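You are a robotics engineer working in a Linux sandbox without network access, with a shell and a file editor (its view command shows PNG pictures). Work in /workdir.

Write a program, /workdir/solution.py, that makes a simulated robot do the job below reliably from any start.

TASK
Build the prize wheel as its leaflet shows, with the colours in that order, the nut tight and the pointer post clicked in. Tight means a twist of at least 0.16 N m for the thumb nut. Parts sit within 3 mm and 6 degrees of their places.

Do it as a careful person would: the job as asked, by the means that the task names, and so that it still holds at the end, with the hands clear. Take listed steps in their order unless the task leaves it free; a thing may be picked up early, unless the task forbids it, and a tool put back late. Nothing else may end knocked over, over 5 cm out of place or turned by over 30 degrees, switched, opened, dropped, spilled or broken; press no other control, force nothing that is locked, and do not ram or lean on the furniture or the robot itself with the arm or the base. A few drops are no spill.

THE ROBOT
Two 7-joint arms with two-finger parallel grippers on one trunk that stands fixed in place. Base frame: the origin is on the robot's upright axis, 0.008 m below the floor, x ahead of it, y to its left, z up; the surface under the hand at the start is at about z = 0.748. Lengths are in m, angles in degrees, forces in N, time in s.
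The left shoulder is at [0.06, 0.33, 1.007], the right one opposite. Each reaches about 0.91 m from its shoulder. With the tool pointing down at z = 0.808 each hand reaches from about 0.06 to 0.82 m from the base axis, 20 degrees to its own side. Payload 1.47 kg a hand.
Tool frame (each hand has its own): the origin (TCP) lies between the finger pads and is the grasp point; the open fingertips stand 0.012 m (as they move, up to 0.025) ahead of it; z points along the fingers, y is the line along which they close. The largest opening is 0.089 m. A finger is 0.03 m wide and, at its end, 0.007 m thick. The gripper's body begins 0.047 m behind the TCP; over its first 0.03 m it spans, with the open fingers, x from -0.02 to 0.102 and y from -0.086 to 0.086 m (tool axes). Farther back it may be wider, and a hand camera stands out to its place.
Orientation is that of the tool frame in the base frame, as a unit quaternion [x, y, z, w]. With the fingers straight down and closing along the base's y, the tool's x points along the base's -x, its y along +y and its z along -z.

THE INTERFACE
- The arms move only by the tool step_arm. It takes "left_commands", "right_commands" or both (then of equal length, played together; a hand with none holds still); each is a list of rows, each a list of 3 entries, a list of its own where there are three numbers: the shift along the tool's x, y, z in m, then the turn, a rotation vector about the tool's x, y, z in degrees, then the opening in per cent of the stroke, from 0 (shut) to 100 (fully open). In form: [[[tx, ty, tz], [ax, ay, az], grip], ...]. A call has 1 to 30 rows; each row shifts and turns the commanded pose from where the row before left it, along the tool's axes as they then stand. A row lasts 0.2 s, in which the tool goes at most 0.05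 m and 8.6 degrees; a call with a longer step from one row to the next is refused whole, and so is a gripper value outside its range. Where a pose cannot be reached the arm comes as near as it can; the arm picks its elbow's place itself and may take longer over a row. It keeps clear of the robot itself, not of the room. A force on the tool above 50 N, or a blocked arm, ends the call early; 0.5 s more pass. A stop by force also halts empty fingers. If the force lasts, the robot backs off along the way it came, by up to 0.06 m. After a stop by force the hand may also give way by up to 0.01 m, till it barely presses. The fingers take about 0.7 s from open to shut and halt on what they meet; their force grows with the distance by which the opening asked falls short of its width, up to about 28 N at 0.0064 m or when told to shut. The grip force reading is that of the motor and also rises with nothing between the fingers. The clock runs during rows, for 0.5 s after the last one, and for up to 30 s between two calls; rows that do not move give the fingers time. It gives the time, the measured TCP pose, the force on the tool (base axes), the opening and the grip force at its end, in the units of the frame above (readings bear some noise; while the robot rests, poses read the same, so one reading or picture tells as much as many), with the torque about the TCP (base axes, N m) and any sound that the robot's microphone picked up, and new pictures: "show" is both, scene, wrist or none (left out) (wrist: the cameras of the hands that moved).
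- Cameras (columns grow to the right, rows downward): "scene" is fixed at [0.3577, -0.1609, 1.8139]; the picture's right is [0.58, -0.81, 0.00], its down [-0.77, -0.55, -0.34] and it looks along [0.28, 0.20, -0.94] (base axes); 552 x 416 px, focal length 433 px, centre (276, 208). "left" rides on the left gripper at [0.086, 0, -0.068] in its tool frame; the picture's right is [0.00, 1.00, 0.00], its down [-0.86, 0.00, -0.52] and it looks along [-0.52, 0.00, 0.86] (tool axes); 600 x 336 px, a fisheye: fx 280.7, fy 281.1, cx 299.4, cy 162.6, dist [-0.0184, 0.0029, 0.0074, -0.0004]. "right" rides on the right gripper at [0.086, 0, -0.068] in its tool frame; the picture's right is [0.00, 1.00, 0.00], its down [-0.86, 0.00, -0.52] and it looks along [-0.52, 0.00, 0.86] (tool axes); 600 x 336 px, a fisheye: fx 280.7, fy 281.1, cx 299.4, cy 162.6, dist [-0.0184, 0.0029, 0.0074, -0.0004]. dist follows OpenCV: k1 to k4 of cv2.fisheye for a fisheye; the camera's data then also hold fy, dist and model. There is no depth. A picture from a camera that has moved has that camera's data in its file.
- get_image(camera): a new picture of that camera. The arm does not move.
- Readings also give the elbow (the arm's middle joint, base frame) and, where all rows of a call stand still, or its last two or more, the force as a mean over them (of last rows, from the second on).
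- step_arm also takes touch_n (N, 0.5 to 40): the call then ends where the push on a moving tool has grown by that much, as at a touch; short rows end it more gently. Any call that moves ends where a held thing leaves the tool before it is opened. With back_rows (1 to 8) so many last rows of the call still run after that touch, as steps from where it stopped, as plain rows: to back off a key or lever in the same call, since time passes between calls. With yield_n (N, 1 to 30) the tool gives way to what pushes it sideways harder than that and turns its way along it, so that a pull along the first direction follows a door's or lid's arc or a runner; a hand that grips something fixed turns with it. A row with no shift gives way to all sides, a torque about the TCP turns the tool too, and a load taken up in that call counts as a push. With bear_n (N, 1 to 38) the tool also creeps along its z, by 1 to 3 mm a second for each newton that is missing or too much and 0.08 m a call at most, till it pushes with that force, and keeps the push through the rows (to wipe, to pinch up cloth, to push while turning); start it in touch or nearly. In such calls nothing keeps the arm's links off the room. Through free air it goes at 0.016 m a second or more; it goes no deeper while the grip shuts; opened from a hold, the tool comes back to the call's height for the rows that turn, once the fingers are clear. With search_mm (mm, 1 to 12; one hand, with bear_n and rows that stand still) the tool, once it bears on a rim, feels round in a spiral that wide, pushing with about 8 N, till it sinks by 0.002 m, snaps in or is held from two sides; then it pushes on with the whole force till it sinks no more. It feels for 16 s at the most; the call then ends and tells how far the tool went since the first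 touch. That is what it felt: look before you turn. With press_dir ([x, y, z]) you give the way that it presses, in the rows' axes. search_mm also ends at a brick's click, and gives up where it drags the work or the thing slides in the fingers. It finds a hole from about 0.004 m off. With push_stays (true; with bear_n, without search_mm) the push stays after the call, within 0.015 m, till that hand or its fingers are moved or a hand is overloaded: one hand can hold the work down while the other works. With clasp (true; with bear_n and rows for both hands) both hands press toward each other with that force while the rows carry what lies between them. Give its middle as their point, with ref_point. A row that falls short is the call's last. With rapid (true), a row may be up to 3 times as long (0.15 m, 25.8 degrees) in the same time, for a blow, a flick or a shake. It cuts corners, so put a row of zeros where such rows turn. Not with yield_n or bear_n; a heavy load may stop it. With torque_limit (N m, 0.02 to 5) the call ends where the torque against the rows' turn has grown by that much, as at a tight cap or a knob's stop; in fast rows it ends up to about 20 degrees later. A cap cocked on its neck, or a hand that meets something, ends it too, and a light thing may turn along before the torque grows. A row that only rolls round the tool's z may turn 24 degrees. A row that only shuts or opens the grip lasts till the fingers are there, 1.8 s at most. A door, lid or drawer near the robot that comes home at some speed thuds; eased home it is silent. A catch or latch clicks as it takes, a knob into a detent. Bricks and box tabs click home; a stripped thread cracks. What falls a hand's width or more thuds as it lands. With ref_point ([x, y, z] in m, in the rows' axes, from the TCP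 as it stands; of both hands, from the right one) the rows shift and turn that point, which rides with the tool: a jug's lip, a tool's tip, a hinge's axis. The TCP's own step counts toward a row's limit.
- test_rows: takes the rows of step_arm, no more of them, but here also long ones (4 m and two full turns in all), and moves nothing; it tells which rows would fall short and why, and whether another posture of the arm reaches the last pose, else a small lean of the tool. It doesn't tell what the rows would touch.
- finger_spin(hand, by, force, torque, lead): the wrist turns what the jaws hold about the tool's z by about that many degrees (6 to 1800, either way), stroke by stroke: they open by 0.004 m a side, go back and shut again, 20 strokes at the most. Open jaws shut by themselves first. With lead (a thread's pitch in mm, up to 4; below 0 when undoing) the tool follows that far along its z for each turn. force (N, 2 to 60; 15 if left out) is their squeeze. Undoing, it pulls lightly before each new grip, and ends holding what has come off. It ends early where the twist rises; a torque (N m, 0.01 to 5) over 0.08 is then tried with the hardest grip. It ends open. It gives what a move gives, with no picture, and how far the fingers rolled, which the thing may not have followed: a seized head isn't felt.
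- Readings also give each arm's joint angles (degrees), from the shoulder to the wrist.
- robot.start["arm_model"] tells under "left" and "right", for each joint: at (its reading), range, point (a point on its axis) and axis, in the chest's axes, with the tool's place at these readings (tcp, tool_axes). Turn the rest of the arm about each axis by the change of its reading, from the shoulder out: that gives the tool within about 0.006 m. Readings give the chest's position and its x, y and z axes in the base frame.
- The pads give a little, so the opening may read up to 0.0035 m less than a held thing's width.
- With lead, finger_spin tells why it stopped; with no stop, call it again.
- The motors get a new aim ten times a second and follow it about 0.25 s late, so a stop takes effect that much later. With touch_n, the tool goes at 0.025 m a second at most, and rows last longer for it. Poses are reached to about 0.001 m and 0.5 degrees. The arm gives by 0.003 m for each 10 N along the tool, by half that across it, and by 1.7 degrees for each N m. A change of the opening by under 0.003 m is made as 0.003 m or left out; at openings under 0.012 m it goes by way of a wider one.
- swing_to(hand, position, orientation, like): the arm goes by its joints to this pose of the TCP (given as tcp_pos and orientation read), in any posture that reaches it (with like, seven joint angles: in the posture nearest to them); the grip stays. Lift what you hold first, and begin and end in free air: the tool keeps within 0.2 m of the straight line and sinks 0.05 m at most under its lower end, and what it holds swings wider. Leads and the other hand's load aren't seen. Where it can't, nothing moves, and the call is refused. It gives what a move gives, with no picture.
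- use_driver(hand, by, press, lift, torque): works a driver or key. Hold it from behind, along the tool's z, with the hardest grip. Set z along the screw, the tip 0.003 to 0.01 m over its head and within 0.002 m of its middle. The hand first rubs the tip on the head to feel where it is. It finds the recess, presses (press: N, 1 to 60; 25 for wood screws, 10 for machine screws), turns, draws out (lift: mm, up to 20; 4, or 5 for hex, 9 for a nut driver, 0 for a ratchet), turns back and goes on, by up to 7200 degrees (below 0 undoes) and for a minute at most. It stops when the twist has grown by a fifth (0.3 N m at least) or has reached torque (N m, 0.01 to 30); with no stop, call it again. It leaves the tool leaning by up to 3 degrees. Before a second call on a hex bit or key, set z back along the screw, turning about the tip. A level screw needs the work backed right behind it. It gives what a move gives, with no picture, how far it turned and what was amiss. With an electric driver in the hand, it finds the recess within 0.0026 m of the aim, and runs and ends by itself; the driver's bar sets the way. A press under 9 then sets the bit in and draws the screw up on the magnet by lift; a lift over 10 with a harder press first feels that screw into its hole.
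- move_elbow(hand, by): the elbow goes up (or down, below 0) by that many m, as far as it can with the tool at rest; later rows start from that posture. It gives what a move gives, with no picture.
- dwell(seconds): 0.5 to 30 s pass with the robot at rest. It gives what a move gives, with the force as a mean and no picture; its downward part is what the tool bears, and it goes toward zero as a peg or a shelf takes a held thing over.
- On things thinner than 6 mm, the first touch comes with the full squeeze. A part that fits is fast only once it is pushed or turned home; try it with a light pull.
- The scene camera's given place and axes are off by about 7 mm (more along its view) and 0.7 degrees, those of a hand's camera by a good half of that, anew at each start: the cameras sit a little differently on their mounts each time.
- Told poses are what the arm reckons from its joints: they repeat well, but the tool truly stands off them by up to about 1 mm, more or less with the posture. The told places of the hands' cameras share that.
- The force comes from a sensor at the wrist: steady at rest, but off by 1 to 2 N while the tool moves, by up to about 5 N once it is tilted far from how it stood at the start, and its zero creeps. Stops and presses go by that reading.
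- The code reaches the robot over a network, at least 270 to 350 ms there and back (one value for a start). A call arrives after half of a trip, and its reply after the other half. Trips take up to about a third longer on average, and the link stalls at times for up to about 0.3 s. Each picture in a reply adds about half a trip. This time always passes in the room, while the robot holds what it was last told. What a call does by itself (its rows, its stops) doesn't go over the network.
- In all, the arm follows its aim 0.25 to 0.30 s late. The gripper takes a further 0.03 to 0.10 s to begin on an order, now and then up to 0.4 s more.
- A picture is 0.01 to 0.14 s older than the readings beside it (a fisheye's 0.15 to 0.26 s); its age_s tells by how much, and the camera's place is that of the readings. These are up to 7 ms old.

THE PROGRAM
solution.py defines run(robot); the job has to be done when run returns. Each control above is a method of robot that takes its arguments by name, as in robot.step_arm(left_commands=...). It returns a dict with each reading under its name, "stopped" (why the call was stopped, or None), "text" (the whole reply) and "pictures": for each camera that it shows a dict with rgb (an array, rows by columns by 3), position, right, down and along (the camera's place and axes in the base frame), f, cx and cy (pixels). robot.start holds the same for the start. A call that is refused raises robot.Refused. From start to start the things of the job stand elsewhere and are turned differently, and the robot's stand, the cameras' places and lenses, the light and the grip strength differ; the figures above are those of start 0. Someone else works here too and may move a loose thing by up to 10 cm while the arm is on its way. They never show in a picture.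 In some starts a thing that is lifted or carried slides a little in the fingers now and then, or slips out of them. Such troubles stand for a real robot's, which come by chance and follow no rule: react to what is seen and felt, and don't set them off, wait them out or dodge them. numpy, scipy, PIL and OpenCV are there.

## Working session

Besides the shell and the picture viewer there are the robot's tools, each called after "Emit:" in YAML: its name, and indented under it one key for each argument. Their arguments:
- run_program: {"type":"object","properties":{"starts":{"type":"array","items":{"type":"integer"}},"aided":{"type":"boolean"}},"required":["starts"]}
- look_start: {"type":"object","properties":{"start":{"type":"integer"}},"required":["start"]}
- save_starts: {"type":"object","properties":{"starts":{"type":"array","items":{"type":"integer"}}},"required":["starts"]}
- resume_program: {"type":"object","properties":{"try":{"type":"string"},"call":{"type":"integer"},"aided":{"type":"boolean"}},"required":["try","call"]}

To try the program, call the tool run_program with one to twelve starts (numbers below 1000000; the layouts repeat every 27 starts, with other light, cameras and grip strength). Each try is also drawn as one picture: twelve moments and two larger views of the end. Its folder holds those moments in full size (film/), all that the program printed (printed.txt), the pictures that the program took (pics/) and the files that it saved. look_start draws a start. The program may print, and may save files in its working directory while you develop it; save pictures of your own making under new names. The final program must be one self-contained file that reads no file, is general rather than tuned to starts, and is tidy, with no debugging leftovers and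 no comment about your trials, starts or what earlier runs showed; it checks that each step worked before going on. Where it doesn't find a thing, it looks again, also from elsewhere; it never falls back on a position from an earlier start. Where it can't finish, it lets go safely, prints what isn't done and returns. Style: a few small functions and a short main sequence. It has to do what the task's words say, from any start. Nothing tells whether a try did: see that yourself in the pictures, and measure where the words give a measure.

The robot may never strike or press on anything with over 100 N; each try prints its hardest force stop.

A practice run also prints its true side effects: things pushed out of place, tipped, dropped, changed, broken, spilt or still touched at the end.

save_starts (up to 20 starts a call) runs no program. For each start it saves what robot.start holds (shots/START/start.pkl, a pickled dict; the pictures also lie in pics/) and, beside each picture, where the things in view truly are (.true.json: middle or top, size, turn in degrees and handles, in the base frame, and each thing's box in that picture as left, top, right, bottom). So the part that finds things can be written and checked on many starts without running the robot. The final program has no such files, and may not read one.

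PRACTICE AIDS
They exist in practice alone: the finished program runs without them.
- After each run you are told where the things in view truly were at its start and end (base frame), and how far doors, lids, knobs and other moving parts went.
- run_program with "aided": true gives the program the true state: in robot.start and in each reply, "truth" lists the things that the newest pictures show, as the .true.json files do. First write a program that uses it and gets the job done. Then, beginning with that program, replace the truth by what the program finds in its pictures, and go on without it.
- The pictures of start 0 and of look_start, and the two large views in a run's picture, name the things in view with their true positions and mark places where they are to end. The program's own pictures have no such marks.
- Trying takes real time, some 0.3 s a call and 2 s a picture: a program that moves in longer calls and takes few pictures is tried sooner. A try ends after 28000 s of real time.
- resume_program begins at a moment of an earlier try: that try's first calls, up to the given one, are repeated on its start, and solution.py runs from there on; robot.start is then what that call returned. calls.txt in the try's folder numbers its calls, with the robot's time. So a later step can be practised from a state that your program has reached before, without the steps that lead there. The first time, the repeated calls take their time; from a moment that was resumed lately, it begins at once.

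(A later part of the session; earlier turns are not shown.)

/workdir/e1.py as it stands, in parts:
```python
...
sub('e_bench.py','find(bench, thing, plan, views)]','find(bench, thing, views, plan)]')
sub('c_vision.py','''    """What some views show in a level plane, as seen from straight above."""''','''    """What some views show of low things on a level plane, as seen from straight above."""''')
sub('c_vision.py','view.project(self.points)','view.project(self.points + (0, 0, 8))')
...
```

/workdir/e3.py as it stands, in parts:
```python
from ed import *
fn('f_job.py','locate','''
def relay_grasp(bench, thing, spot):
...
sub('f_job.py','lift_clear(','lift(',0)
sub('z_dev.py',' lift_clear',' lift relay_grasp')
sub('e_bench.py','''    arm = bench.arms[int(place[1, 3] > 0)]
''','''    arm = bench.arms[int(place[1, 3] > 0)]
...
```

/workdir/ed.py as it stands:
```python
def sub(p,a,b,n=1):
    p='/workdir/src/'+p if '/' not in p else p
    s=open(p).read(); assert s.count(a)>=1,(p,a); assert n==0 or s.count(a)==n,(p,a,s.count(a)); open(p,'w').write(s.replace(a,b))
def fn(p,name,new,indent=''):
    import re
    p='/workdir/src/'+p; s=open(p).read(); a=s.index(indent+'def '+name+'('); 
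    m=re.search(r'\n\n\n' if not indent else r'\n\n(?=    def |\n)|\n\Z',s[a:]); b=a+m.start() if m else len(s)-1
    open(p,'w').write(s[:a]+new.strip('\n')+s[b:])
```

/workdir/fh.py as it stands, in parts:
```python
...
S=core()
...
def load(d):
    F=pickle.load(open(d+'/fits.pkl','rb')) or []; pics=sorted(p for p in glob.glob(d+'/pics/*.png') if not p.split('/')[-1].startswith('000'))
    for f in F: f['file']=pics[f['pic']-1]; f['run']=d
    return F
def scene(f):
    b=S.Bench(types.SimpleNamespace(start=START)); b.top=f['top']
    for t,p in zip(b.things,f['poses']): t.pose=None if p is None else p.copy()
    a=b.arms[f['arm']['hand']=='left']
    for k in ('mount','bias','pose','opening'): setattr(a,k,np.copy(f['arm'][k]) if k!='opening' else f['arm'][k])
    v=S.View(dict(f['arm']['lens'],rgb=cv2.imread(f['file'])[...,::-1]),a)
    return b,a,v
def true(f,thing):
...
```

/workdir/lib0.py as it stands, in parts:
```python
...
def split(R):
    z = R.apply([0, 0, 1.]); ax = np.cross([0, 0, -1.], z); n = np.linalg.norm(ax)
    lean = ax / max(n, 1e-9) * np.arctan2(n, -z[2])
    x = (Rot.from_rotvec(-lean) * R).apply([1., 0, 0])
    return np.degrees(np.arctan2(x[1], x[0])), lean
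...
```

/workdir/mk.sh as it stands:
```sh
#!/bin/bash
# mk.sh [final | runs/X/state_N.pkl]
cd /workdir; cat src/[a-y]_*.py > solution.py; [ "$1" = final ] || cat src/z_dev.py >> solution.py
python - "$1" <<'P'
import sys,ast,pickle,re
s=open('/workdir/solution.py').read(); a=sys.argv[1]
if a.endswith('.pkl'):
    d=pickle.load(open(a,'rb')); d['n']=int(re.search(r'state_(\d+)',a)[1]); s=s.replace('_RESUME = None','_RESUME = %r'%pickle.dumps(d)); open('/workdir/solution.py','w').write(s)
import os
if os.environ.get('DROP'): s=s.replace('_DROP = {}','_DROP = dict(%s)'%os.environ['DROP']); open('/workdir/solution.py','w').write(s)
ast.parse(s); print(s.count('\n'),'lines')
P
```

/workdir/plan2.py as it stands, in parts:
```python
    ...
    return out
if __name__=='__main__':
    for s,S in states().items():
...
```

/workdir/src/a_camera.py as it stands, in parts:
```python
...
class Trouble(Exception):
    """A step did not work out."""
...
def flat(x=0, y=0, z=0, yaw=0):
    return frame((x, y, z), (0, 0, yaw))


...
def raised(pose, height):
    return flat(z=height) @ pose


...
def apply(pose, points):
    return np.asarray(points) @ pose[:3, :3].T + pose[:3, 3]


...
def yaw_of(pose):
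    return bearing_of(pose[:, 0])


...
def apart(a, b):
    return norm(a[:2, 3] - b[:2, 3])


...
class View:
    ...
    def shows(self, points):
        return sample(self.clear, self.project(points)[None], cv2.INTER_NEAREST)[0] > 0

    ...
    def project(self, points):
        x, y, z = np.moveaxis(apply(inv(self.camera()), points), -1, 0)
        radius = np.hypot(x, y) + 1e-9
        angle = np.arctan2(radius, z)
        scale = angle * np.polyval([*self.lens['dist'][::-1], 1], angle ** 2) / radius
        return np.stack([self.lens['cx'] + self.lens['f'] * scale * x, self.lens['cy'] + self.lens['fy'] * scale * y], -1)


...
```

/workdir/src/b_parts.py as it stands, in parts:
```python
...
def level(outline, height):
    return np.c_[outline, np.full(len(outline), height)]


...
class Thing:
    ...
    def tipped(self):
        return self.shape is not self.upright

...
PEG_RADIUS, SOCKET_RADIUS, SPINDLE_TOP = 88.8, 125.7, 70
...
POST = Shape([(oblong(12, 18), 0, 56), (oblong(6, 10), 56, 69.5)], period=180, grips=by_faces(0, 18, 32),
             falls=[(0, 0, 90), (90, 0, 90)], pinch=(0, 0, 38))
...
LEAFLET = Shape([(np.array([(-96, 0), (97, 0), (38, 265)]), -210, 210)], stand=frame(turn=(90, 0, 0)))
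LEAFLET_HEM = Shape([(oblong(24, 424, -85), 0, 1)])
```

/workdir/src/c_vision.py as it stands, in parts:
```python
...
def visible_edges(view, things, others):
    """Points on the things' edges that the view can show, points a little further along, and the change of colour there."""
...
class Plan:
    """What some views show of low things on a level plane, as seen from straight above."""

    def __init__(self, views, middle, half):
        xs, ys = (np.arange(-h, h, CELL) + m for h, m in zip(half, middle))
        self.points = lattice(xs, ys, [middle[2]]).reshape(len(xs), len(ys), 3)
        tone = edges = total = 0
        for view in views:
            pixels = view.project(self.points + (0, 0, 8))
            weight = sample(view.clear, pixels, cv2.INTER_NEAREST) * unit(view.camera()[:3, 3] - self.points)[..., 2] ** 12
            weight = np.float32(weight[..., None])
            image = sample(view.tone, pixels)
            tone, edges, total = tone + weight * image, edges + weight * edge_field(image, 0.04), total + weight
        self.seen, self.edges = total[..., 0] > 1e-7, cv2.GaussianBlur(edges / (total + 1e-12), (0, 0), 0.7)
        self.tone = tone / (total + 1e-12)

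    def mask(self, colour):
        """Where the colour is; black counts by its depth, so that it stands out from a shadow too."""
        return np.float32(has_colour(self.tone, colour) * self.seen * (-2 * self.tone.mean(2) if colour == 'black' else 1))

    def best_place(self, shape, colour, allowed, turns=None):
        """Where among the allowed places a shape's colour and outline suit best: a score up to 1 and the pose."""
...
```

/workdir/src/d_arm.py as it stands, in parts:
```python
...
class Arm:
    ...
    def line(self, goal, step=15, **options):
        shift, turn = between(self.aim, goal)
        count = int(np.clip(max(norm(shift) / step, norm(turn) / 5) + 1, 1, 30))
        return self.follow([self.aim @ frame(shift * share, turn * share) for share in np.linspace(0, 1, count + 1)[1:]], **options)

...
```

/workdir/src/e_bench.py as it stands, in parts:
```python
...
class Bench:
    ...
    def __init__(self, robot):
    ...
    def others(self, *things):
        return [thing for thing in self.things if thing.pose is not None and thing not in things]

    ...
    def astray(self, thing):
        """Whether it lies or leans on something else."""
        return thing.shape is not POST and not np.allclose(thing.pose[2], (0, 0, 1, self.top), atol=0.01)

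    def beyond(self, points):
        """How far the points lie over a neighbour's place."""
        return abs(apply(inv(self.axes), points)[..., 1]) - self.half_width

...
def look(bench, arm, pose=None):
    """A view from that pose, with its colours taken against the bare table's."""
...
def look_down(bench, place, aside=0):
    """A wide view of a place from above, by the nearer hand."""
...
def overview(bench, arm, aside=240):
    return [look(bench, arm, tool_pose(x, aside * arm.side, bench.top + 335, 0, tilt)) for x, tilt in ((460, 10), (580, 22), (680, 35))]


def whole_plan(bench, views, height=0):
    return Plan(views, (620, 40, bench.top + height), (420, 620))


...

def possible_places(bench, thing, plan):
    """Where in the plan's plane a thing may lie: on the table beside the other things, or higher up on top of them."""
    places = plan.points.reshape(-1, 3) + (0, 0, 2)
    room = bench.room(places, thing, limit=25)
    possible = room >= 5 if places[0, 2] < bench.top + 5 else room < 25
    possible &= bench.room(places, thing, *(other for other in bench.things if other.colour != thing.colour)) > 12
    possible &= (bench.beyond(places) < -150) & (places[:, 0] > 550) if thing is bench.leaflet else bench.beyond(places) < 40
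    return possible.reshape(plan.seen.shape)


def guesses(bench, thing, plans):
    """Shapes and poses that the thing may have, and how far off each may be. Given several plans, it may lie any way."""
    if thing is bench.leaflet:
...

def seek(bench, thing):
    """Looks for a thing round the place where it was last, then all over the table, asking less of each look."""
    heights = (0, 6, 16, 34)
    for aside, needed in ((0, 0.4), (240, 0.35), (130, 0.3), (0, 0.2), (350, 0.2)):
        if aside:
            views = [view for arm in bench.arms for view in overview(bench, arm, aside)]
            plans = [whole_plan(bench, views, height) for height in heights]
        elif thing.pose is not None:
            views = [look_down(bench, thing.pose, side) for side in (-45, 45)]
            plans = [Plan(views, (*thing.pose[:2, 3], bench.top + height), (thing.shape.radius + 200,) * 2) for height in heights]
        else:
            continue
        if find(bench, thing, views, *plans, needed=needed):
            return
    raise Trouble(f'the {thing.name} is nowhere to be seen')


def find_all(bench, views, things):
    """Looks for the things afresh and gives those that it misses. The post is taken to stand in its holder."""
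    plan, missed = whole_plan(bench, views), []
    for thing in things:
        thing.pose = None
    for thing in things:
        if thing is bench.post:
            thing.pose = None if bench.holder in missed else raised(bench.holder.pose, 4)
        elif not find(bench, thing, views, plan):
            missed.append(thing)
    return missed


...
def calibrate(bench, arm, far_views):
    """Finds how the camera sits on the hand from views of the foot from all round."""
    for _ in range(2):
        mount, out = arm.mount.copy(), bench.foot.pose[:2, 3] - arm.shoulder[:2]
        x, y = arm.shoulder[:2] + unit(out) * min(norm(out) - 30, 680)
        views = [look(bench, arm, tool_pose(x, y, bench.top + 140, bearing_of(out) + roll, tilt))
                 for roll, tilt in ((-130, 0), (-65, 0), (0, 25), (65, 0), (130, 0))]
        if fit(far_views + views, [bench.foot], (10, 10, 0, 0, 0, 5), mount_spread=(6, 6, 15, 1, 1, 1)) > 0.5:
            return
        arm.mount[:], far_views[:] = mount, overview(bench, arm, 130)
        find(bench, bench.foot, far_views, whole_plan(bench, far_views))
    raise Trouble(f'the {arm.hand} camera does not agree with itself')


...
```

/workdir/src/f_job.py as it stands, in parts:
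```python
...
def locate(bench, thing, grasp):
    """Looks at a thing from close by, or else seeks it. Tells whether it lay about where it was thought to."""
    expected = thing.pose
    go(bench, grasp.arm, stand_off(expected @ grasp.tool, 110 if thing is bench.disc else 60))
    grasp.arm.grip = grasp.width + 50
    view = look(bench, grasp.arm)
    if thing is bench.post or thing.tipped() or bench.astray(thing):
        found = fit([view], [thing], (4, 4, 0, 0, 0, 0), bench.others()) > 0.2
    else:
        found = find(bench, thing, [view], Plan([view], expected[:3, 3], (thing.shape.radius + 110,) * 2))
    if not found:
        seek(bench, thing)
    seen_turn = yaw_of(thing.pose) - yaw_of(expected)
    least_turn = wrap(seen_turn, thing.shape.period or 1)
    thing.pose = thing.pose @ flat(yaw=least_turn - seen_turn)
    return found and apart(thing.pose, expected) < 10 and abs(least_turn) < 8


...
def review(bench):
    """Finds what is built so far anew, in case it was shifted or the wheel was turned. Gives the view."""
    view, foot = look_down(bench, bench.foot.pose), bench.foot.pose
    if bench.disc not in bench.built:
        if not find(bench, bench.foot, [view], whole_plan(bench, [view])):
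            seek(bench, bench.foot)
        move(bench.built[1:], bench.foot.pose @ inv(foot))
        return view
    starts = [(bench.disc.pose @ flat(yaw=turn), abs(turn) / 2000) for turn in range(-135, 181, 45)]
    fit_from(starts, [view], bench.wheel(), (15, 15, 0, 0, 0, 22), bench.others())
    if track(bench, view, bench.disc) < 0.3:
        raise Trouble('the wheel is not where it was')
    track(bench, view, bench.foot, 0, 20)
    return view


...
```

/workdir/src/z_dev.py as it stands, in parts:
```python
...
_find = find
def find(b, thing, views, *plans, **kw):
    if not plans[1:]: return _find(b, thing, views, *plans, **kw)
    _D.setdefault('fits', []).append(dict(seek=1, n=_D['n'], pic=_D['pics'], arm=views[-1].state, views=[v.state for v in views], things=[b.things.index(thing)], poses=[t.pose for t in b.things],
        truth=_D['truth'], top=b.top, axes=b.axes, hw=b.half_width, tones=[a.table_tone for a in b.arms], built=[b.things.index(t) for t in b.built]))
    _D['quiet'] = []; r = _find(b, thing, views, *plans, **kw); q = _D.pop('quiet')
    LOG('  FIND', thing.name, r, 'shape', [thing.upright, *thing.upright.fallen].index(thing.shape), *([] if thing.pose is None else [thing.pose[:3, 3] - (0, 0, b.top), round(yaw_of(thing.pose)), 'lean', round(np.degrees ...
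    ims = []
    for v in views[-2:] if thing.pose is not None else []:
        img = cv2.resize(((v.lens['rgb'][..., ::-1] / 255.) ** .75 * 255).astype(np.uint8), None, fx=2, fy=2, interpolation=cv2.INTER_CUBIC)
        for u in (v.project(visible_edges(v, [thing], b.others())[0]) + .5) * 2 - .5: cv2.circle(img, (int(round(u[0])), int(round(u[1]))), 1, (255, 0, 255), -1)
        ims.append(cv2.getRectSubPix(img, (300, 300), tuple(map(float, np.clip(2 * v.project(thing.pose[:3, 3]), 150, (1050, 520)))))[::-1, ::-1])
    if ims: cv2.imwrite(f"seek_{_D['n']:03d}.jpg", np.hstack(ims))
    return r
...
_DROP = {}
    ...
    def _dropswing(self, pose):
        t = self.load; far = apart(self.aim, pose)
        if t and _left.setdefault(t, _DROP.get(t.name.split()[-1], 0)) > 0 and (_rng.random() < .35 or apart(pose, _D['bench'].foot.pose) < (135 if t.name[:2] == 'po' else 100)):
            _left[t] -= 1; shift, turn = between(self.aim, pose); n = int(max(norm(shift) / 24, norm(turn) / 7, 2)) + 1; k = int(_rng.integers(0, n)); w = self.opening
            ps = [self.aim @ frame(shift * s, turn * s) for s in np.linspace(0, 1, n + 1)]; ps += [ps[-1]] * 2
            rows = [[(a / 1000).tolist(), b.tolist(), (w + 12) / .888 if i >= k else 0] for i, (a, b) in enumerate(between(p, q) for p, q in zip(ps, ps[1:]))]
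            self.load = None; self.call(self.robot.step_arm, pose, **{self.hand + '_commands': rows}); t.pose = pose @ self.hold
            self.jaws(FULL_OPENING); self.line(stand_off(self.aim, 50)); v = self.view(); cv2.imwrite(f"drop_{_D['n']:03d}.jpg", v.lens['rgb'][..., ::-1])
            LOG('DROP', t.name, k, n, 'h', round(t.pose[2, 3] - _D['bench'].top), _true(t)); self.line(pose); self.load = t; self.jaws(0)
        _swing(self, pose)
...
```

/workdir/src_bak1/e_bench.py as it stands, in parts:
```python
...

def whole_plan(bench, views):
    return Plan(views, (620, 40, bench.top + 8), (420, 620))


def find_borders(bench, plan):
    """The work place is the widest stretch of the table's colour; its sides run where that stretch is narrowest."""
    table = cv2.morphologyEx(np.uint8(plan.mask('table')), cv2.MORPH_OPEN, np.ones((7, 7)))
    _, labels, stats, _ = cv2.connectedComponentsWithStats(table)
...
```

View /workdir/v/a.png

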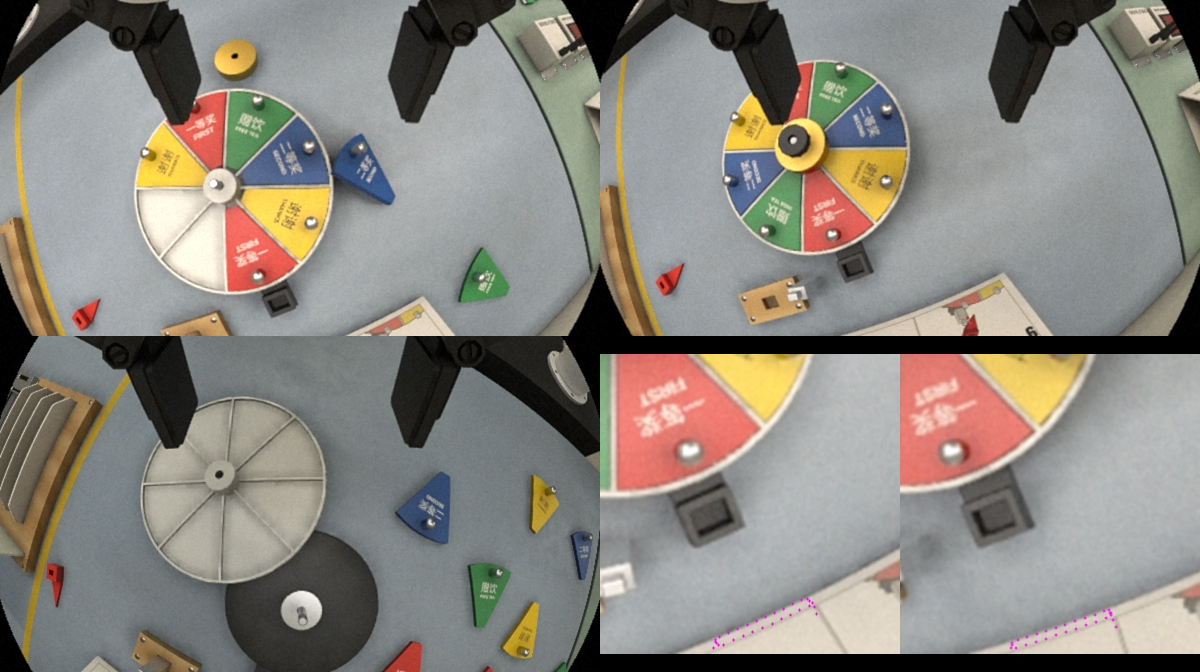

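```bash
cd /workdir && cat > e4.py <<'P'
from ed import *
sub('c_vision.py','''    def __init__(self, views, middle, half):
''','''    def __init__(self, views, middle, half):
        self.views, self.middle, self.half = views, middle, half
''')
sub('c_vision.py','''    def mask(self, colour):''','''    def raised(self, height):
        return Plan(self.views, np.add(self.middle, (0, 0, height)), self.half)

    def mask(self, colour):''')
sub('e_bench.py','''def whole_plan(bench, views, height=0):
    return Plan(views, (620, 40, bench.top + height), (420, 620))
''','''def whole_plan(bench, views):
    return Plan(views, (620, 40, bench.top), (420, 620))


def plan_round(bench, views, thing, margin):
    return Plan(views, (*thing.pose[:2, 3], bench.top), (thing.shape.radius + margin,) * 2)
''')
fn('e_bench.py','possible_places','''
def possible_places(bench, thing, plan):
    """Where in the plan's plane a thing may lie: on the table beside the other things, or higher up within reach of them."""
    places, reach = plan.points.reshape(-1, 3) + (0, 0, 2), thing.upright.radius + 15
    room = bench.room(places, thing, limit=reach)
    possible = room >= 5 if plan.middle[2] < bench.top + 3 else room < reach
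    unlike = [other for other in bench.things if other.colour not in (thing.colour, bench.leaflet.colour)]
    possible &= bench.room(places * (1, 1, 0) + (0, 0, bench.top + 2), thing, *unlike) > 8
    possible &= bench.room(places, thing, *unlike) > 8
    possible &= (bench.beyond(places) < -150) & (places[:, 0] > 550) if thing is bench.leaflet else bench.beyond(places) < 40
    return possible.reshape(plan.seen.shape)
''')
fn('e_bench.py','guesses','''
def guesses(bench, thing, plan, shapes, least):
    """Where the plan suggests each of these shapes of a thing: the shape, its pose and how far off that may be."""
    possible, propped = possible_places(bench, thing, plan), plan.middle[2] > bench.top + 3
    if thing is bench.leaflet:
        return [(LEAFLET, plan.best_place(LEAFLET_HEM, thing.colour, possible, range(-24, 25, 2))[1], (10, 25, 0, 0, 0, 3))]
    lean = min(1000 / thing.upright.radius, 18) * propped
    return [(shape, pose, (6, 6, 5 * propped, lean, lean, {0: 0, 45: 22}.get(shape.period, 6)))
            for shape in shapes for score, pose in [plan.best_place(shape, thing.colour, possible)] if score > least]


def wild_guesses(bench, thing, plan):
    """Guesses for a thing that may have been dropped: it may lie any way up, also on other things."""
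    shapes, found = [thing.upright, *thing.upright.fallen], []
    if thing is bench.post:
        shoulders = plan.raised(52).best_place(shapes.pop(0), thing.colour, possible_places(bench, thing, plan))[1]
        stands = raised(shoulders, -52), raised(bench.holder.pose, 4), bench.foot.pose @ flat(SOCKET_RADIUS, z=10)
        found = [(POST, pose, spread) for pose, spread in zip(stands, [(5, 5, 0, 0, 0, 20)] + [(3, 3, 0, 0, 0, 0)] * 2)]
    return found + [guess for height in (0, 6, 16, 34) for guess in guesses(bench, thing, plan.raised(height), shapes, 0.4)]
''')
fn('e_bench.py','find','''
def find(bench, thing, plan, needed=0.2, dropped=False):
    """Looks for a thing in a plan, and tells whether its edges match those in the views as well as needed."""
    trials = [(needed, thing.shape, thing.pose)]
    for thing.shape, thing.pose, spread in wild_guesses(bench, thing, plan) if dropped else guesses(bench, thing, plan, [thing.upright], 0.55):
        match = fit(plan.views, [thing], spread, bench.others())
        trials.append((match - 0.1 * bench.astray(thing) - 0.05 * thing.tipped(), thing.shape, thing.pose))
    match, thing.shape, thing.pose = max(trials, key=lambda trial: trial[0])
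    return match > needed
''')
fn('e_bench.py','seek','''
def seek(bench, thing):
    """Looks for a thing round the place where it was last, then all over the table, asking less of each look."""
    for aside, needed in ((0, 0.4), (240, 0.35), (130, 0.3), (0, 0.2), (350, 0.2)):
        if aside or thing.pose is None:
            plan = whole_plan(bench, [view for arm in bench.arms for view in overview(bench, arm, aside or 180)])
        else:
            plan = plan_round(bench, [look_down(bench, thing.pose, side) for side in (-45, 45)], thing, 200)
        if find(bench, thing, plan, needed, dropped=bool(thing.shape.grips)):
            return
    raise Trouble(f'the {thing.name} is nowhere to be seen')
''')
sub('e_bench.py','find(bench, thing, views, plan)','find(bench, thing, plan)')
sub('e_bench.py','find(bench, bench.foot, far_views, whole','find(bench, bench.foot, whole')
sub('f_job.py','find(bench, bench.foot, [view], whole','find(bench, bench.foot, whole')
sub('f_job.py','find(bench, thing, [view], Plan([view], expected[:3, 3], (thing.shape.radius + 110,) * 2))','find(bench, thing, plan_round(bench, [view], thing, 110))')
sub('z_dev.py','''def find(b, thing, views, *plans, **kw):
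    if not plans[1:]: return _find(b, thing, views, *plans, **kw)
''','''def find(b, thing, plan, *a, **kw):
    views = plan.views
    if not kw: return _find(b, thing, plan, *a)
''')
sub('z_dev.py','r = _find(b, thing, views, *plans, **kw)','r = _find(b, thing, plan, *a, **kw)')
P
python e4.py; cat > t_seek.py <<'P'
from fh import *
import time
def seeks(d,ns=None):
    pics=sorted(p for p in glob.glob(d+'/pics/*.png') if not p.split('/')[-1].startswith('000'))
    for f in load(d):
        if f.get('seek') and (f['n'] in ns if ns else len(f['views'])==2):
            b,a,v=scene(f); b.axes,b.half_width=f['axes'],f['hw']; vs=[]
            for st,p in zip(f['views'],pics[f['pic']-len(f['views']):f['pic']]):
                v=scene(dict(f,arm=st,file=p))[2]; v.tone-=f['tones'][st['hand']=='left']; vs.append(v)
            yield f,b,b.things[f['things'][0]],vs
_fit=S.fit; Q=[]
def fit(views,things,*a,**k):
    z=things[0].pose[2,3]; q=_fit(views,things,*a,**k); Q.append((round(float(q),2),[things[0].upright,*things[0].upright.fallen].index(things[0].shape),round(z-TOP))); return q
S.fit=fit
if __name__=='__main__':
  ims=[]
  for arg in sys.argv[1:]:
    d,*ns=arg.split(':')
    for f,b,t,vs in seeks('runs/'+d,[int(n) for n in ns]):
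        TOP=b.top; Q.clear(); t0=time.time(); r=S.find(b,t,S.plan_round(b,vs,t,200) if len(vs)==2 else S.whole_plan(b,vs),0,True); tr=true(f,t)
        c=S.apply(t.pose,np.vstack(t.shape.corners)); c=(c.min(0)+c.max(0))/2
        print(d,f['n'],t.name,[t.upright,*t.upright.fallen].index(t.shape),'z',round(t.pose[2,3]-b.top),'lean',round(np.degrees(np.arccos(np.clip((t.pose@t.shape.stand)[2,2],-1,1)))),'yaw',round(S.yaw_of(t.pose)),tr and ('true',tr[1]['tilt'],tr[1]['yaw']+90,np.int32(c-np.array(tr[1]['centre'])*1000).tolist()),sorted(Q)[::-1][:3],round(time.time()-t0))
        for v in vs[-2:]:
            img=cv2.resize(v.lens['rgb'][...,::-1],None,fx=2,fy=2,interpolation=cv2.INTER_CUBIC)
            for u in (v.project(S.visible_edges(v,[t],b.others())[0])+.5)*2-.5: cv2.circle(img,(int(round(u[0])),int(round(u[1]))),1,(255,0,255),-1)
            ims.append(cv2.getRectSubPix(img,(240,240),tuple(map(float,np.clip(2*v.project(np.array(tr[1]['centre'])*1000 if tr else c),120,(1080,550)))))[::-1,::-1])
  ims+=[ims[0]*0]*(-len(ims)%6); cv2.imwrite('v/a.png',np.vstack([np.hstack(ims[i:i+6]) for i in range(0,len(ims),6)]))
P
python t_seek.py 025_start3:92:452:471:655:288:594 025_start9:146 025_start20:$(ls runs/025_start20/seek* | sed -n 2p | grep -o '[0-9]*\.jpg' | tr -d .jpg)
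```

```text
025_start3 92 bearing 0 z 17 lean 4 yaw 0 ('true', 0, 263.0, [-1, 1, 1]) [(0.84, 0, 16), (0.84, 0, 6), (0.48, 1, 34)] 2
025_start3 288 blue wedge 0 z 0 lean 0 yaw -10 ('true', 0, -9.0, [-1, -4, 0]) [(0.66, 0, 16), (0.66, 0, 6), (0.65, 0, 0)] 7
025_start3 452 blue wedge 1 z 6 lean 154 yaw 4 ('true', 0, 88.0, [-6, 6, -24]) [(0.5, 1, 6), (0.44, 0, 34), (0.35, 2, 6)] 7
025_start3 471 blue wedge 0 z 0 lean 0 yaw -156 ('true', 35, 208.0, [-3, -20, -9]) [(0.55, 0, 0), (0.51, 0, 6), (0.37, 0, 34)] 29
025_start3 594 nut 0 z 0 lean 0 yaw 0 ('true', 0, 82.0, [-1, 0, 0]) [(0.79, 0, 0), (0.61, 2, 0), (0.3, 1, 0)] 3
025_start3 655 post 0 z 0 lean 0 yaw 172 ('true', 0, -9.0, [-1, 0, 0]) [(0.56, 0, 0), (0.51, 2, 6), (0.5, 2, 34)] 3
025_start9 146 disc 0 z 9 lean 5 yaw 2 ('true', 5, 227.0, [0, 0, -2]) [(0.8, 0, 34), (0.8, 0, 16), (0.8, 0, 6)] 1
025_start20 152 disc 0 z 8 lean 4 yaw -9 ('true', 4, 81.0, [0, 0, -2]) [(0.66, 0, 34), (0.66, 0, 16), (0.66, 0, 6)] 1
```

View /workdir/v/a.png

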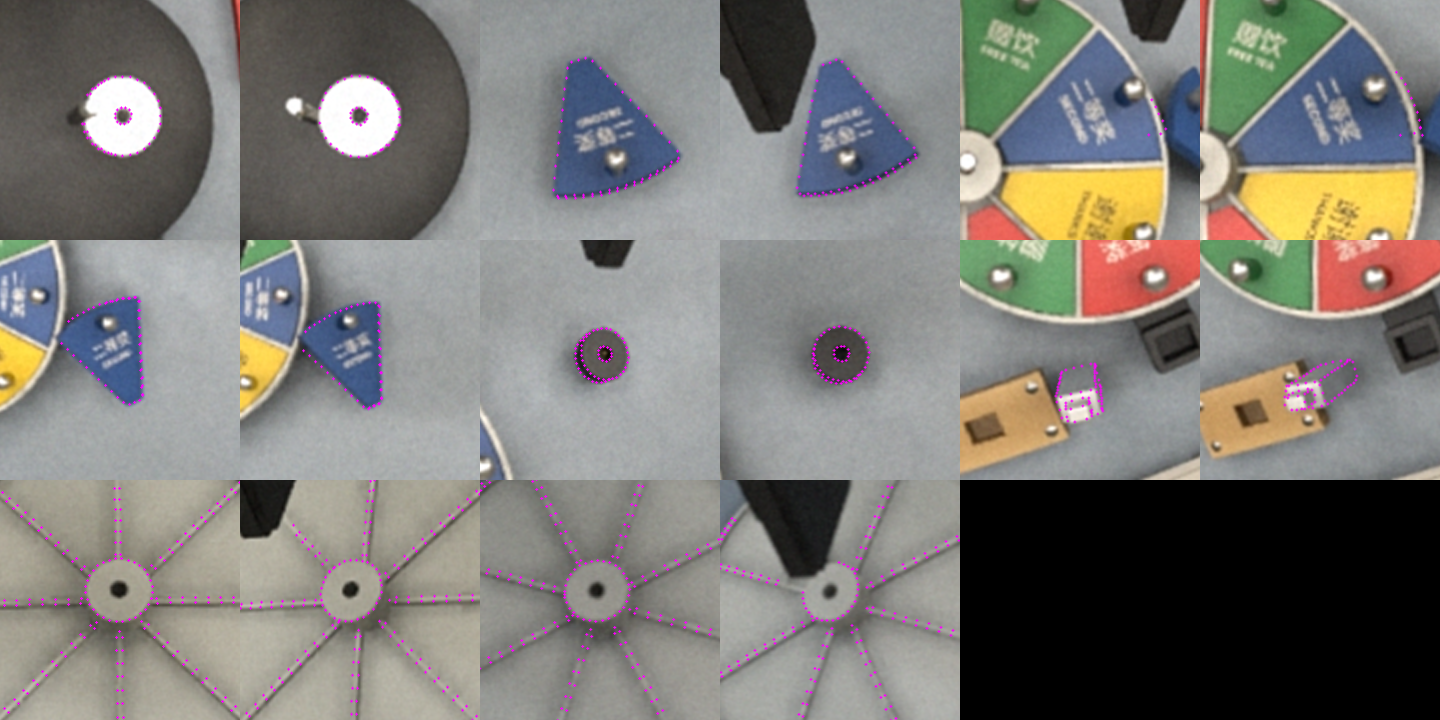

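```bash
cd /workdir && cat > e5.py <<'P'
from ed import *
fn('e_bench.py','possible_places','''
def possible_places(bench, thing, plan):
    """Where in the plan a thing may be: in the work place, not inside other things, and not where one of its colour shows."""
    places = plan.points.reshape(-1, 3)
    unlike = [other for other in bench.things if other.colour not in (thing.colour, bench.leaflet.colour)]
    possible = bench.room(places + (0, 0, 2), thing, limit=5) >= (5 if plan.middle[2] < bench.top + 3 else 0)
    possible &= bench.room(places + (0, 0, 2), thing, *unlike) > 10
    possible &= bench.room(level(places[:, :2], bench.top), thing, *unlike) > 10
    possible &= (bench.beyond(places) < -150) & (places[:, 0] > 550) if thing is bench.leaflet else bench.beyond(places) < 40
    return possible.reshape(plan.seen.shape)
''')
sub('e_bench.py','''    lean = min(1000''','''    if propped:
        plan.seen &= possible
    lean = min(1000''')
sub('e_bench.py','''        match = fit(plan.views, [thing], spread, bench.others())
''','''        match = fit(plan.views, [thing], spread, () if bench.astray(thing) or thing.tipped() else bench.others())
''')
P
python e5.py; python t_seek.py 025_start3:92:452:655:594 025_start9:146 025_start20:152
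```

```text
025_start3 92 bearing 0 z 17 lean 4 yaw 0 ('true', 0, 263.0, [-1, 1, 1]) [(0.82, 0, 16), (0.61, 1, 16), (0.5, 1, 6)] 2
025_start3 452 blue wedge 0 z 30 lean 0 yaw 89 ('true', 0, 88.0, [0, 0, -1]) [(0.79, 0, 16), (0.66, 0, 6), (0.45, 0, 34)] 7
025_start3 594 nut 0 z 0 lean 0 yaw 0 ('true', 0, 82.0, [-1, 0, 0]) [(0.81, 2, 34), (0.81, 2, 16), (0.81, 2, 6)] 3
025_start3 655 post 0 z 0 lean 0 yaw 172 ('true', 0, -9.0, [-1, 0, 0]) [(0.56, 0, 0), (0.39, 2, 34), (0.35, 2, 6)] 4
025_start9 146 disc 0 z 9 lean 5 yaw 2 ('true', 5, 227.0, [0, 0, -2]) [(0.8, 0, 34), (0.8, 0, 16), (0.8, 0, 6)] 1
025_start20 152 disc 0 z 8 lean 4 yaw -9 ('true', 4, 81.0, [0, 0, -2]) [(0.66, 0, 34), (0.66, 0, 16), (0.66, 0, 6)] 1
```

```bash
cd /workdir && python - <<'P'
from ed import *
fn('e_bench.py','find','''
def find(bench, thing, plan, needed=0.2, dropped=False):
    """Looks for a thing in a plan, and tells whether its edges match those in the views as well as needed."""
    trials = [(needed, thing.shape, thing.pose)]
    twins = [other for other in bench.others(thing) if other.upright is thing.upright]
    starts = wild_guesses(bench, thing, plan) if dropped else guesses(bench, thing, plan, [thing.upright], 0.55)
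    for thing.shape, thing.pose, spread in starts:
        doubt = 0.1 * bench.astray(thing) + 0.05 * thing.tipped()
        match = fit(plan.views, [thing], spread, () if doubt else bench.others())
        if all(apart(thing.pose, twin.pose) > 10 for twin in twins):
            trials.append((match - doubt, thing.shape, thing.pose))
    match, thing.shape, thing.pose = max(trials, key=lambda trial: trial[0])
    return match > needed
''')
sub('z_dev.py',"            _left[t] -= 1; shift","            if _DROP.get('high'): pose = raised(pose, _DROP['high']); self.line(raised(self.aim, _DROP['high']))\n            _left[t] -= 1; shift")
P
python t_seek.py 025_start3:452; DROP="wedge=1,nut=1,post=2,pointer=2,disc=1,high=30" ./mk.sh
```

```text
025_start3 452 blue wedge 0 z 21 lean 30 yaw -157 ('true', 35, 208.0, [-3, -17, 1]) [(0.79, 0, 16), (0.66, 0, 6), (0.45, 0, 34)] 7
1373 lines
```

Emit:
run_program:
  starts: [3,9,20]
  aided: true

```text
start 3: the program ran to its end; ended at 2726 s after 1091 calls; force stops 0; side effects: none; picture: runs/026_start3/film.png
truly, at the start (base frame, m): spindle foot middle [0.67, 0.035, 0.77], turned -91.0 degrees; thrust bearing middle [0.766, 0.226, 0.74], turned -169.0 degrees; ribbed disc middle [0.54, -0.216, 0.749], turned -169.0 degrees; red prize wedge middle [0.684, 0.282, 0.748], turned 92.0 degrees; yellow prize wedge middle [0.44, 0.324, 0.748], turned 164.0 degrees; blue prize wedge middle [0.382, 0.107, 0.748], turned -98.0 degrees; green prize wedge middle [0.882, 0.267, 0.748], turned 129.0 degrees; red prize wedge middle [0.638, 0.174, 0.748], turned -93.0 degrees; yellow prize wedge middle [0.525, 0.487, 0.748], turned 57.0 degrees; blue prize wedge middle [0.736, 0.394, 0.748], turned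 103.0 degrees; green prize wedge middle [0.525, 0.209, 0.748], turned 76.0 degrees; hub cover middle [0.494, 0.1, 0.744], turned 178.0 degrees; red pointer middle [0.703, -0.228, 0.743], turned -159.0 degrees; thumb nut middle [0.556, 0.332, 0.743], turned -33.0 degrees; pointer post middle [0.773, -0.076, 0.774], turned -91.0 degrees
truly, at the end (base frame, m): spindle foot middle [0.671, 0.033, 0.77], turned -90.0 degrees; ribbed disc middle [0.641, 0.032, 0.775], turned 179.0 degrees; red prize wedge middle [0.579, 0.034, 0.779], turned 89.0 degrees; yellow prize wedge middle [0.684, 0.074, 0.779], turned -46.0 degrees; blue prize wedge middle [0.642, 0.092, 0.779], turned -1.0 degrees; green prize wedge middle [0.682, -0.011, 0.779], turned -136.0 degrees; red prize wedge middle [0.701, 0.031, 0.779], turned -91.0 degrees; yellow prize wedge middle [0.596, -0.009, 0.779], turned 134.0 degrees; blue prize wedge middle [0.64, -0.029, 0.779], turned 179.0 degrees; green prize wedge middle [0.599, 0.076, 0.779], turned 44.0 degrees; hub cover middle [0.641, 0.032, 0.783], turned -155.0 degrees; red pointer middle [0.703, -0.228, 0.743], turned -159.0 degrees; thumb nut middle [0.641, 0.033, 0.801], turned 48.0 degrees; pointer post middle [0.761, 0.005, 0.759], turned 180.0 degrees; blue plug middle [0.396, 0.625, 0.741], turned 179.0 degrees; red plug middle [0.484, 0.629, 0.742], turned 179.0 degrees
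# 100 Mishap: the fingers missed the disc
# 134 Mishap: the disc slipped out
# 227 Mishap: the red wedge slipped out
# 267 Mishap: the yellow wedge slipped out
# 314 Mishap: the blue wedge slipped out
# 341 Mishap: the blue wedge is not in its seat
# 389 Mishap: the green wedge slipped out
# 428 Mishap: the red wedge slipped out
# 470 Mishap: the yellow wedge slipped out
# 514 Mishap: the blue wedge slipped out
# 569 Mishap: the green wedge slipped out
# 628 Mishap: the nut slipped out
# 693 Mishap: the post slipped out
# 783 Mishap: the fingers missed the post
# 841 Mishap: the right arm has no clear way
# 893 Mishap: the fingers missed the post
# 946 Mishap: the right arm has no clear way
# 994 Mishap: the right arm has no clear way
# 1090 Mishap: the right arm has no clear way
# 1090 Not done: the post could not be put in place. Still loose: post, pointer.
calls 1091 cpu 619

start 9: the program ran to its end; ended at 1137 s after 456 calls; force stops 0; side effects: none; picture: runs/026_start9/film.png
truly, at the start (base frame, m): spindle foot middle [0.659, -0.02, 0.772], turned -91.0 degrees; thrust bearing middle [0.759, 0.092, 0.742], turned 78.0 degrees; ribbed disc middle [0.461, -0.261, 0.751], turned 141.0 degrees; red prize wedge middle [0.675, 0.249, 0.75], turned 45.0 degrees; yellow prize wedge middle [0.564, 0.291, 0.75], turned -91.0 degrees; blue prize wedge middle [0.468, 0.074, 0.75], turned -96.0 degrees; green prize wedge middle [0.638, 0.42, 0.75], turned 24.0 degrees; red prize wedge middle [0.662, 0.121, 0.75], turned -87.0 degrees; yellow prize wedge middle [0.393, 0.253, 0.75], turned 78.0 degrees; blue prize wedge middle [0.416, 0.394, 0.75], turned 111.0 degrees; green prize wedge middle [0.541, 0.19, 0.75], turned 102.0 degrees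; hub cover middle [0.777, 0.162, 0.746], turned 94.0 degrees; red pointer middle [0.777, -0.329, 0.745], turned 108.0 degrees; thumb nut middle [0.775, 0.283, 0.745], turned 161.0 degrees; pointer post middle [0.762, -0.131, 0.776], turned -91.0 degrees; red plug middle [0.473, 0.573, 0.744], turned 179.0 degrees
truly, at the end (base frame, m): spindle foot middle [0.659, -0.02, 0.772], turned -91.0 degrees; ribbed disc middle [0.629, -0.02, 0.777], turned 135.0 degrees; red prize wedge middle [0.675, 0.249, 0.75], turned 45.0 degrees; yellow prize wedge middle [0.66, 0.101, 0.772], turned -17.0 degrees; blue prize wedge middle [0.468, 0.074, 0.75], turned -96.0 degrees; green prize wedge middle [0.638, 0.42, 0.75], turned 24.0 degrees; red prize wedge middle [0.689, -0.02, 0.781], turned -89.0 degrees; yellow prize wedge middle [0.393, 0.253, 0.75], turned 78.0 degrees; blue prize wedge middle [0.416, 0.394, 0.75], turned 111.0 degrees; green prize wedge middle [0.541, 0.19, 0.75], turned 102.0 degrees; hub cover middle [0.777, 0.162, 0.746], turned 94.0 degrees; red pointer middle [0.777, -0.329, 0.745], turned 108.0 degrees; thumb nut middle [0.775, 0.283, 0.745], turned 161.0 degrees; pointer post middle [0.762, -0.131, 0.776], turned -91.0 degrees; blue plug middle [0.385, 0.57, 0.743], turned 179.0 degrees; red plug middle [0.473, 0.573, 0.744], turned 179.0 degrees
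# 106 Mishap: the disc slipped out
# 153 Mishap: the red wedge slipped out
# 226 Mishap: the yellow wedge slipped out
# 255 Mishap: the hand met something above the yellow wedge
# 278 Mishap: the hand met something above the yellow wedge
# 303 Mishap: the hand met something above the yellow wedge
# 328 Mishap: the hand met something above the yellow wedge
# 392 Mishap: the yellow wedge could not be taken
# 453 Mishap: the yellow wedge could not be taken
# 453 Not done: the yellow wedge could not be put in place. Still loose: red wedge, yellow wedge, green wedge, blue wedge, yellow wedge, green wedge, blue wedge, cover, post, pointer, nut.
calls 456 cpu 275

start 20: the program ran to its end; ended at 1674 s after 507 calls; force stops 0; side effects: none; picture: runs/026_start20/film.png
truly, at the start (base frame, m): spindle foot middle [0.622, 0.056, 0.768], turned -88.0 degrees; thrust bearing middle [0.719, 0.216, 0.738], turned 107.0 degrees; ribbed disc middle [0.538, -0.198, 0.746], turned -16.0 degrees; red prize wedge middle [0.63, 0.286, 0.745], turned 92.0 degrees; yellow prize wedge middle [0.325, 0.311, 0.745], turned -175.0 degrees; blue prize wedge middle [0.821, 0.39, 0.745], turned -91.0 degrees; green prize wedge middle [0.663, 0.452, 0.745], turned 99.0 degrees; red prize wedge middle [0.613, 0.19, 0.745], turned -91.0 degrees; yellow prize wedge middle [0.464, 0.423, 0.745], turned -143.0 degrees; blue prize wedge middle [0.629, 0.366, 0.745], turned -88.0 degrees; green prize wedge middle [0.451, 0.27, 0.745], turned 94.0 degrees; hub cover middle [0.438, 0.162, 0.742], turned 26.0 degrees; red pointer middle [0.81, -0.297, 0.741], turned 12.0 degrees; thumb nut middle [0.458, 0.061, 0.741], turned -93.0 degrees; pointer post middle [0.73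, -0.051, 0.771], turned -88.0 degrees
truly, at the end (base frame, m): spindle foot middle [0.622, 0.056, 0.768], turned -88.0 degrees; ribbed disc middle [0.592, 0.055, 0.772], turned 2.0 degrees; red prize wedge middle [0.63, 0.286, 0.745], turned 92.0 degrees; yellow prize wedge middle [0.325, 0.311, 0.745], turned -175.0 degrees; blue prize wedge middle [0.821, 0.39, 0.745], turned -91.0 degrees; green prize wedge middle [0.663, 0.452, 0.745], turned 99.0 degrees; red prize wedge middle [0.644, 0.105, 0.781], turned -94.0 degrees; yellow prize wedge middle [0.464, 0.423, 0.745], turned -143.0 degrees; blue prize wedge middle [0.629, 0.366, 0.745], turned -88.0 degrees; green prize wedge middle [0.451, 0.27, 0.745], turned 94.0 degrees; hub cover middle [0.438, 0.162, 0.742], turned 26.0 degrees; red pointer middle [0.81, -0.297, 0.741], turned 12.0 degrees; thumb nut middle [0.458, 0.061, 0.741], turned -93.0 degrees; pointer post middle [0.73, -0.051, 0.771], turned -88.0 degrees; blue plug middle [0.325, 0.635, 0.739], turned -178.0 degrees; red plug middle [0.413, 0.642, 0.739], turned -178.0 degrees
# 107 ['heard: thud']
# 112 Mishap: the disc slipped out
# 179 Mishap: the red wedge slipped out
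# 234 Mishap: the red wedge could not be taken
# 288 Mishap: the red wedge could not be taken
# 342 Mishap: the red wedge could not be taken
# 396 Mishap: the red wedge could not be taken
# 450 Mishap: the red wedge could not be taken
# 504 Mishap: the red wedge could not be taken
# 504 Not done: the red wedge could not be put in place. Still loose: red wedge, yellow wedge, green wedge, blue wedge, red wedge, yellow wedge, green wedge, blue wedge, cover, post, pointer, nut.
calls 507 cpu 666
```

```bash
cd /workdir && cat > sk.sh <<'P'
#!/bin/bash
# sk.sh run fromcall n
sed -n "/^   # $2 /,\$p" runs/$1/log.txt | grep "FIND\|TROUB\|< relay\|< locate\|^> set_down\|^  fit \(post\|pointer\|nut\|[a-z]* wedge\) 1" | sed 's/  FIND/F/; s/True shape/s/; s/\[0\. 0\. 0\.\]//; s/ cpu.*//' | tr -s ' ' | awk '/ fit /{print $1,$2,$3,$4,$5;next}1' | cut -c1-150 | head -$3
P
chmod +x sk.sh; ./sk.sh 026_start20 179 5; echo; ./sk.sh 026_start9 226 10; echo; ./sk.sh 026_start3 693 9; python - <<'P'
import cv2,glob,numpy as np
from fh import *
ims=[]
for d,n in (('runs/026_start20',179),('runs/026_start9',226),('runs/026_start3',693)):
    f=[f for f in load(d) if f.get('seek') and f['n']>n][0]; print(f['n']); ims.append(np.hstack([cv2.imread(f['file'])[::-1,::-1][36:],cv2.imread(f"{d}/seek_{f['n']:03d}.jpg")]))
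cv2.imwrite('v/a.png',np.vstack(ims))
P
```

```text
! TROUBLE bring disc the red wedge slipped out
F red wedge s 0 [666.8 111. 0. ] -3 lean 0 err [ -5.9 8. -35.8] 0.8 tilt 0 [(0.9, 0, 0), (0.85, 0, 34), (0.85, 0, 16), (0.85, 0, 6)]
< relay_grasp red wedge 51.3 ('left', 45, 10)
F red wedge s 0 [669. 102.9 0. ] -3 lean 0 err [ -3.8 -0.1 -35.8] 0.7 tilt 0 [(0.93, 0, 16), (0.93, 0, 6), (0.92, 0, 34), (0.9, 0, 0)]
< locate red wedge False

! TROUBLE bring disc the yellow wedge slipped out
F yellow wedge s 0 [678. 123.4 0. ] 67 lean 0 err [-6.4 -7.2 2.3] -5.8 tilt 35 [(0.42, 0, 0), (0.36, 0, 6), (0.32, 0, 16), (0.27, 0, 34)]
fit yellow wedge 1 0.31
< locate yellow wedge False
fit yellow wedge 1 0.45
< locate yellow wedge False
fit yellow wedge 1 0.27
< locate yellow wedge False
fit yellow wedge 1 0.28
< locate yellow wedge True

! TROUBLE bring foot the post slipped out
F post False shape 0 [766.9 32.7 74.7] 0 lean 0 err [ 5.9 27.7 75.1] 89.6 tilt 58 [(0.54, 1, 16), (0.49, 1, 34), (0.48, 1, 6), (0.42, 1, 0)]
F post False shape 0 [766.9 32.7 74.7] 0 lean 0 err [ 5.9 27.7 75.1] 89.6 tilt 58 [(0.49, 1, 6), (0.47, 1, 16), (0.45, 2, 6), (0.36, 1, 34)]
F post s 1 [ 223. -140.1 0. ] -91 lean 0 err [-538. -145.1 0.4] -0.9 tilt 58 [(0.56, 1, 16), (0.56, 1, 6), (0.52, 1, 34), (0.46, 1, 0)]
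< relay_grasp post 30.5 ('left', 0, -30)
fit post 1 0.19 [0.9
F post False shape 1 [ 223.2 -140.9 0. ] -91 lean 0 err [-537.8 -145.9 0.4] -0.9 tilt 58 [(0.41, 2, 34), (0.4, 2, 6), (0.32, 2, 16), (0.32, 1, 6)]
F post s 1 [224.6 -25.9 0. ] 89 lean 0 err [-536.4 -30.9 0.4] 178.7 tilt 58 [(0.48, 1, 16), (0.48, 1, 6), (0.47, 1, 34), (0.41, 1, 0)]
< locate post False
186
245
707
```

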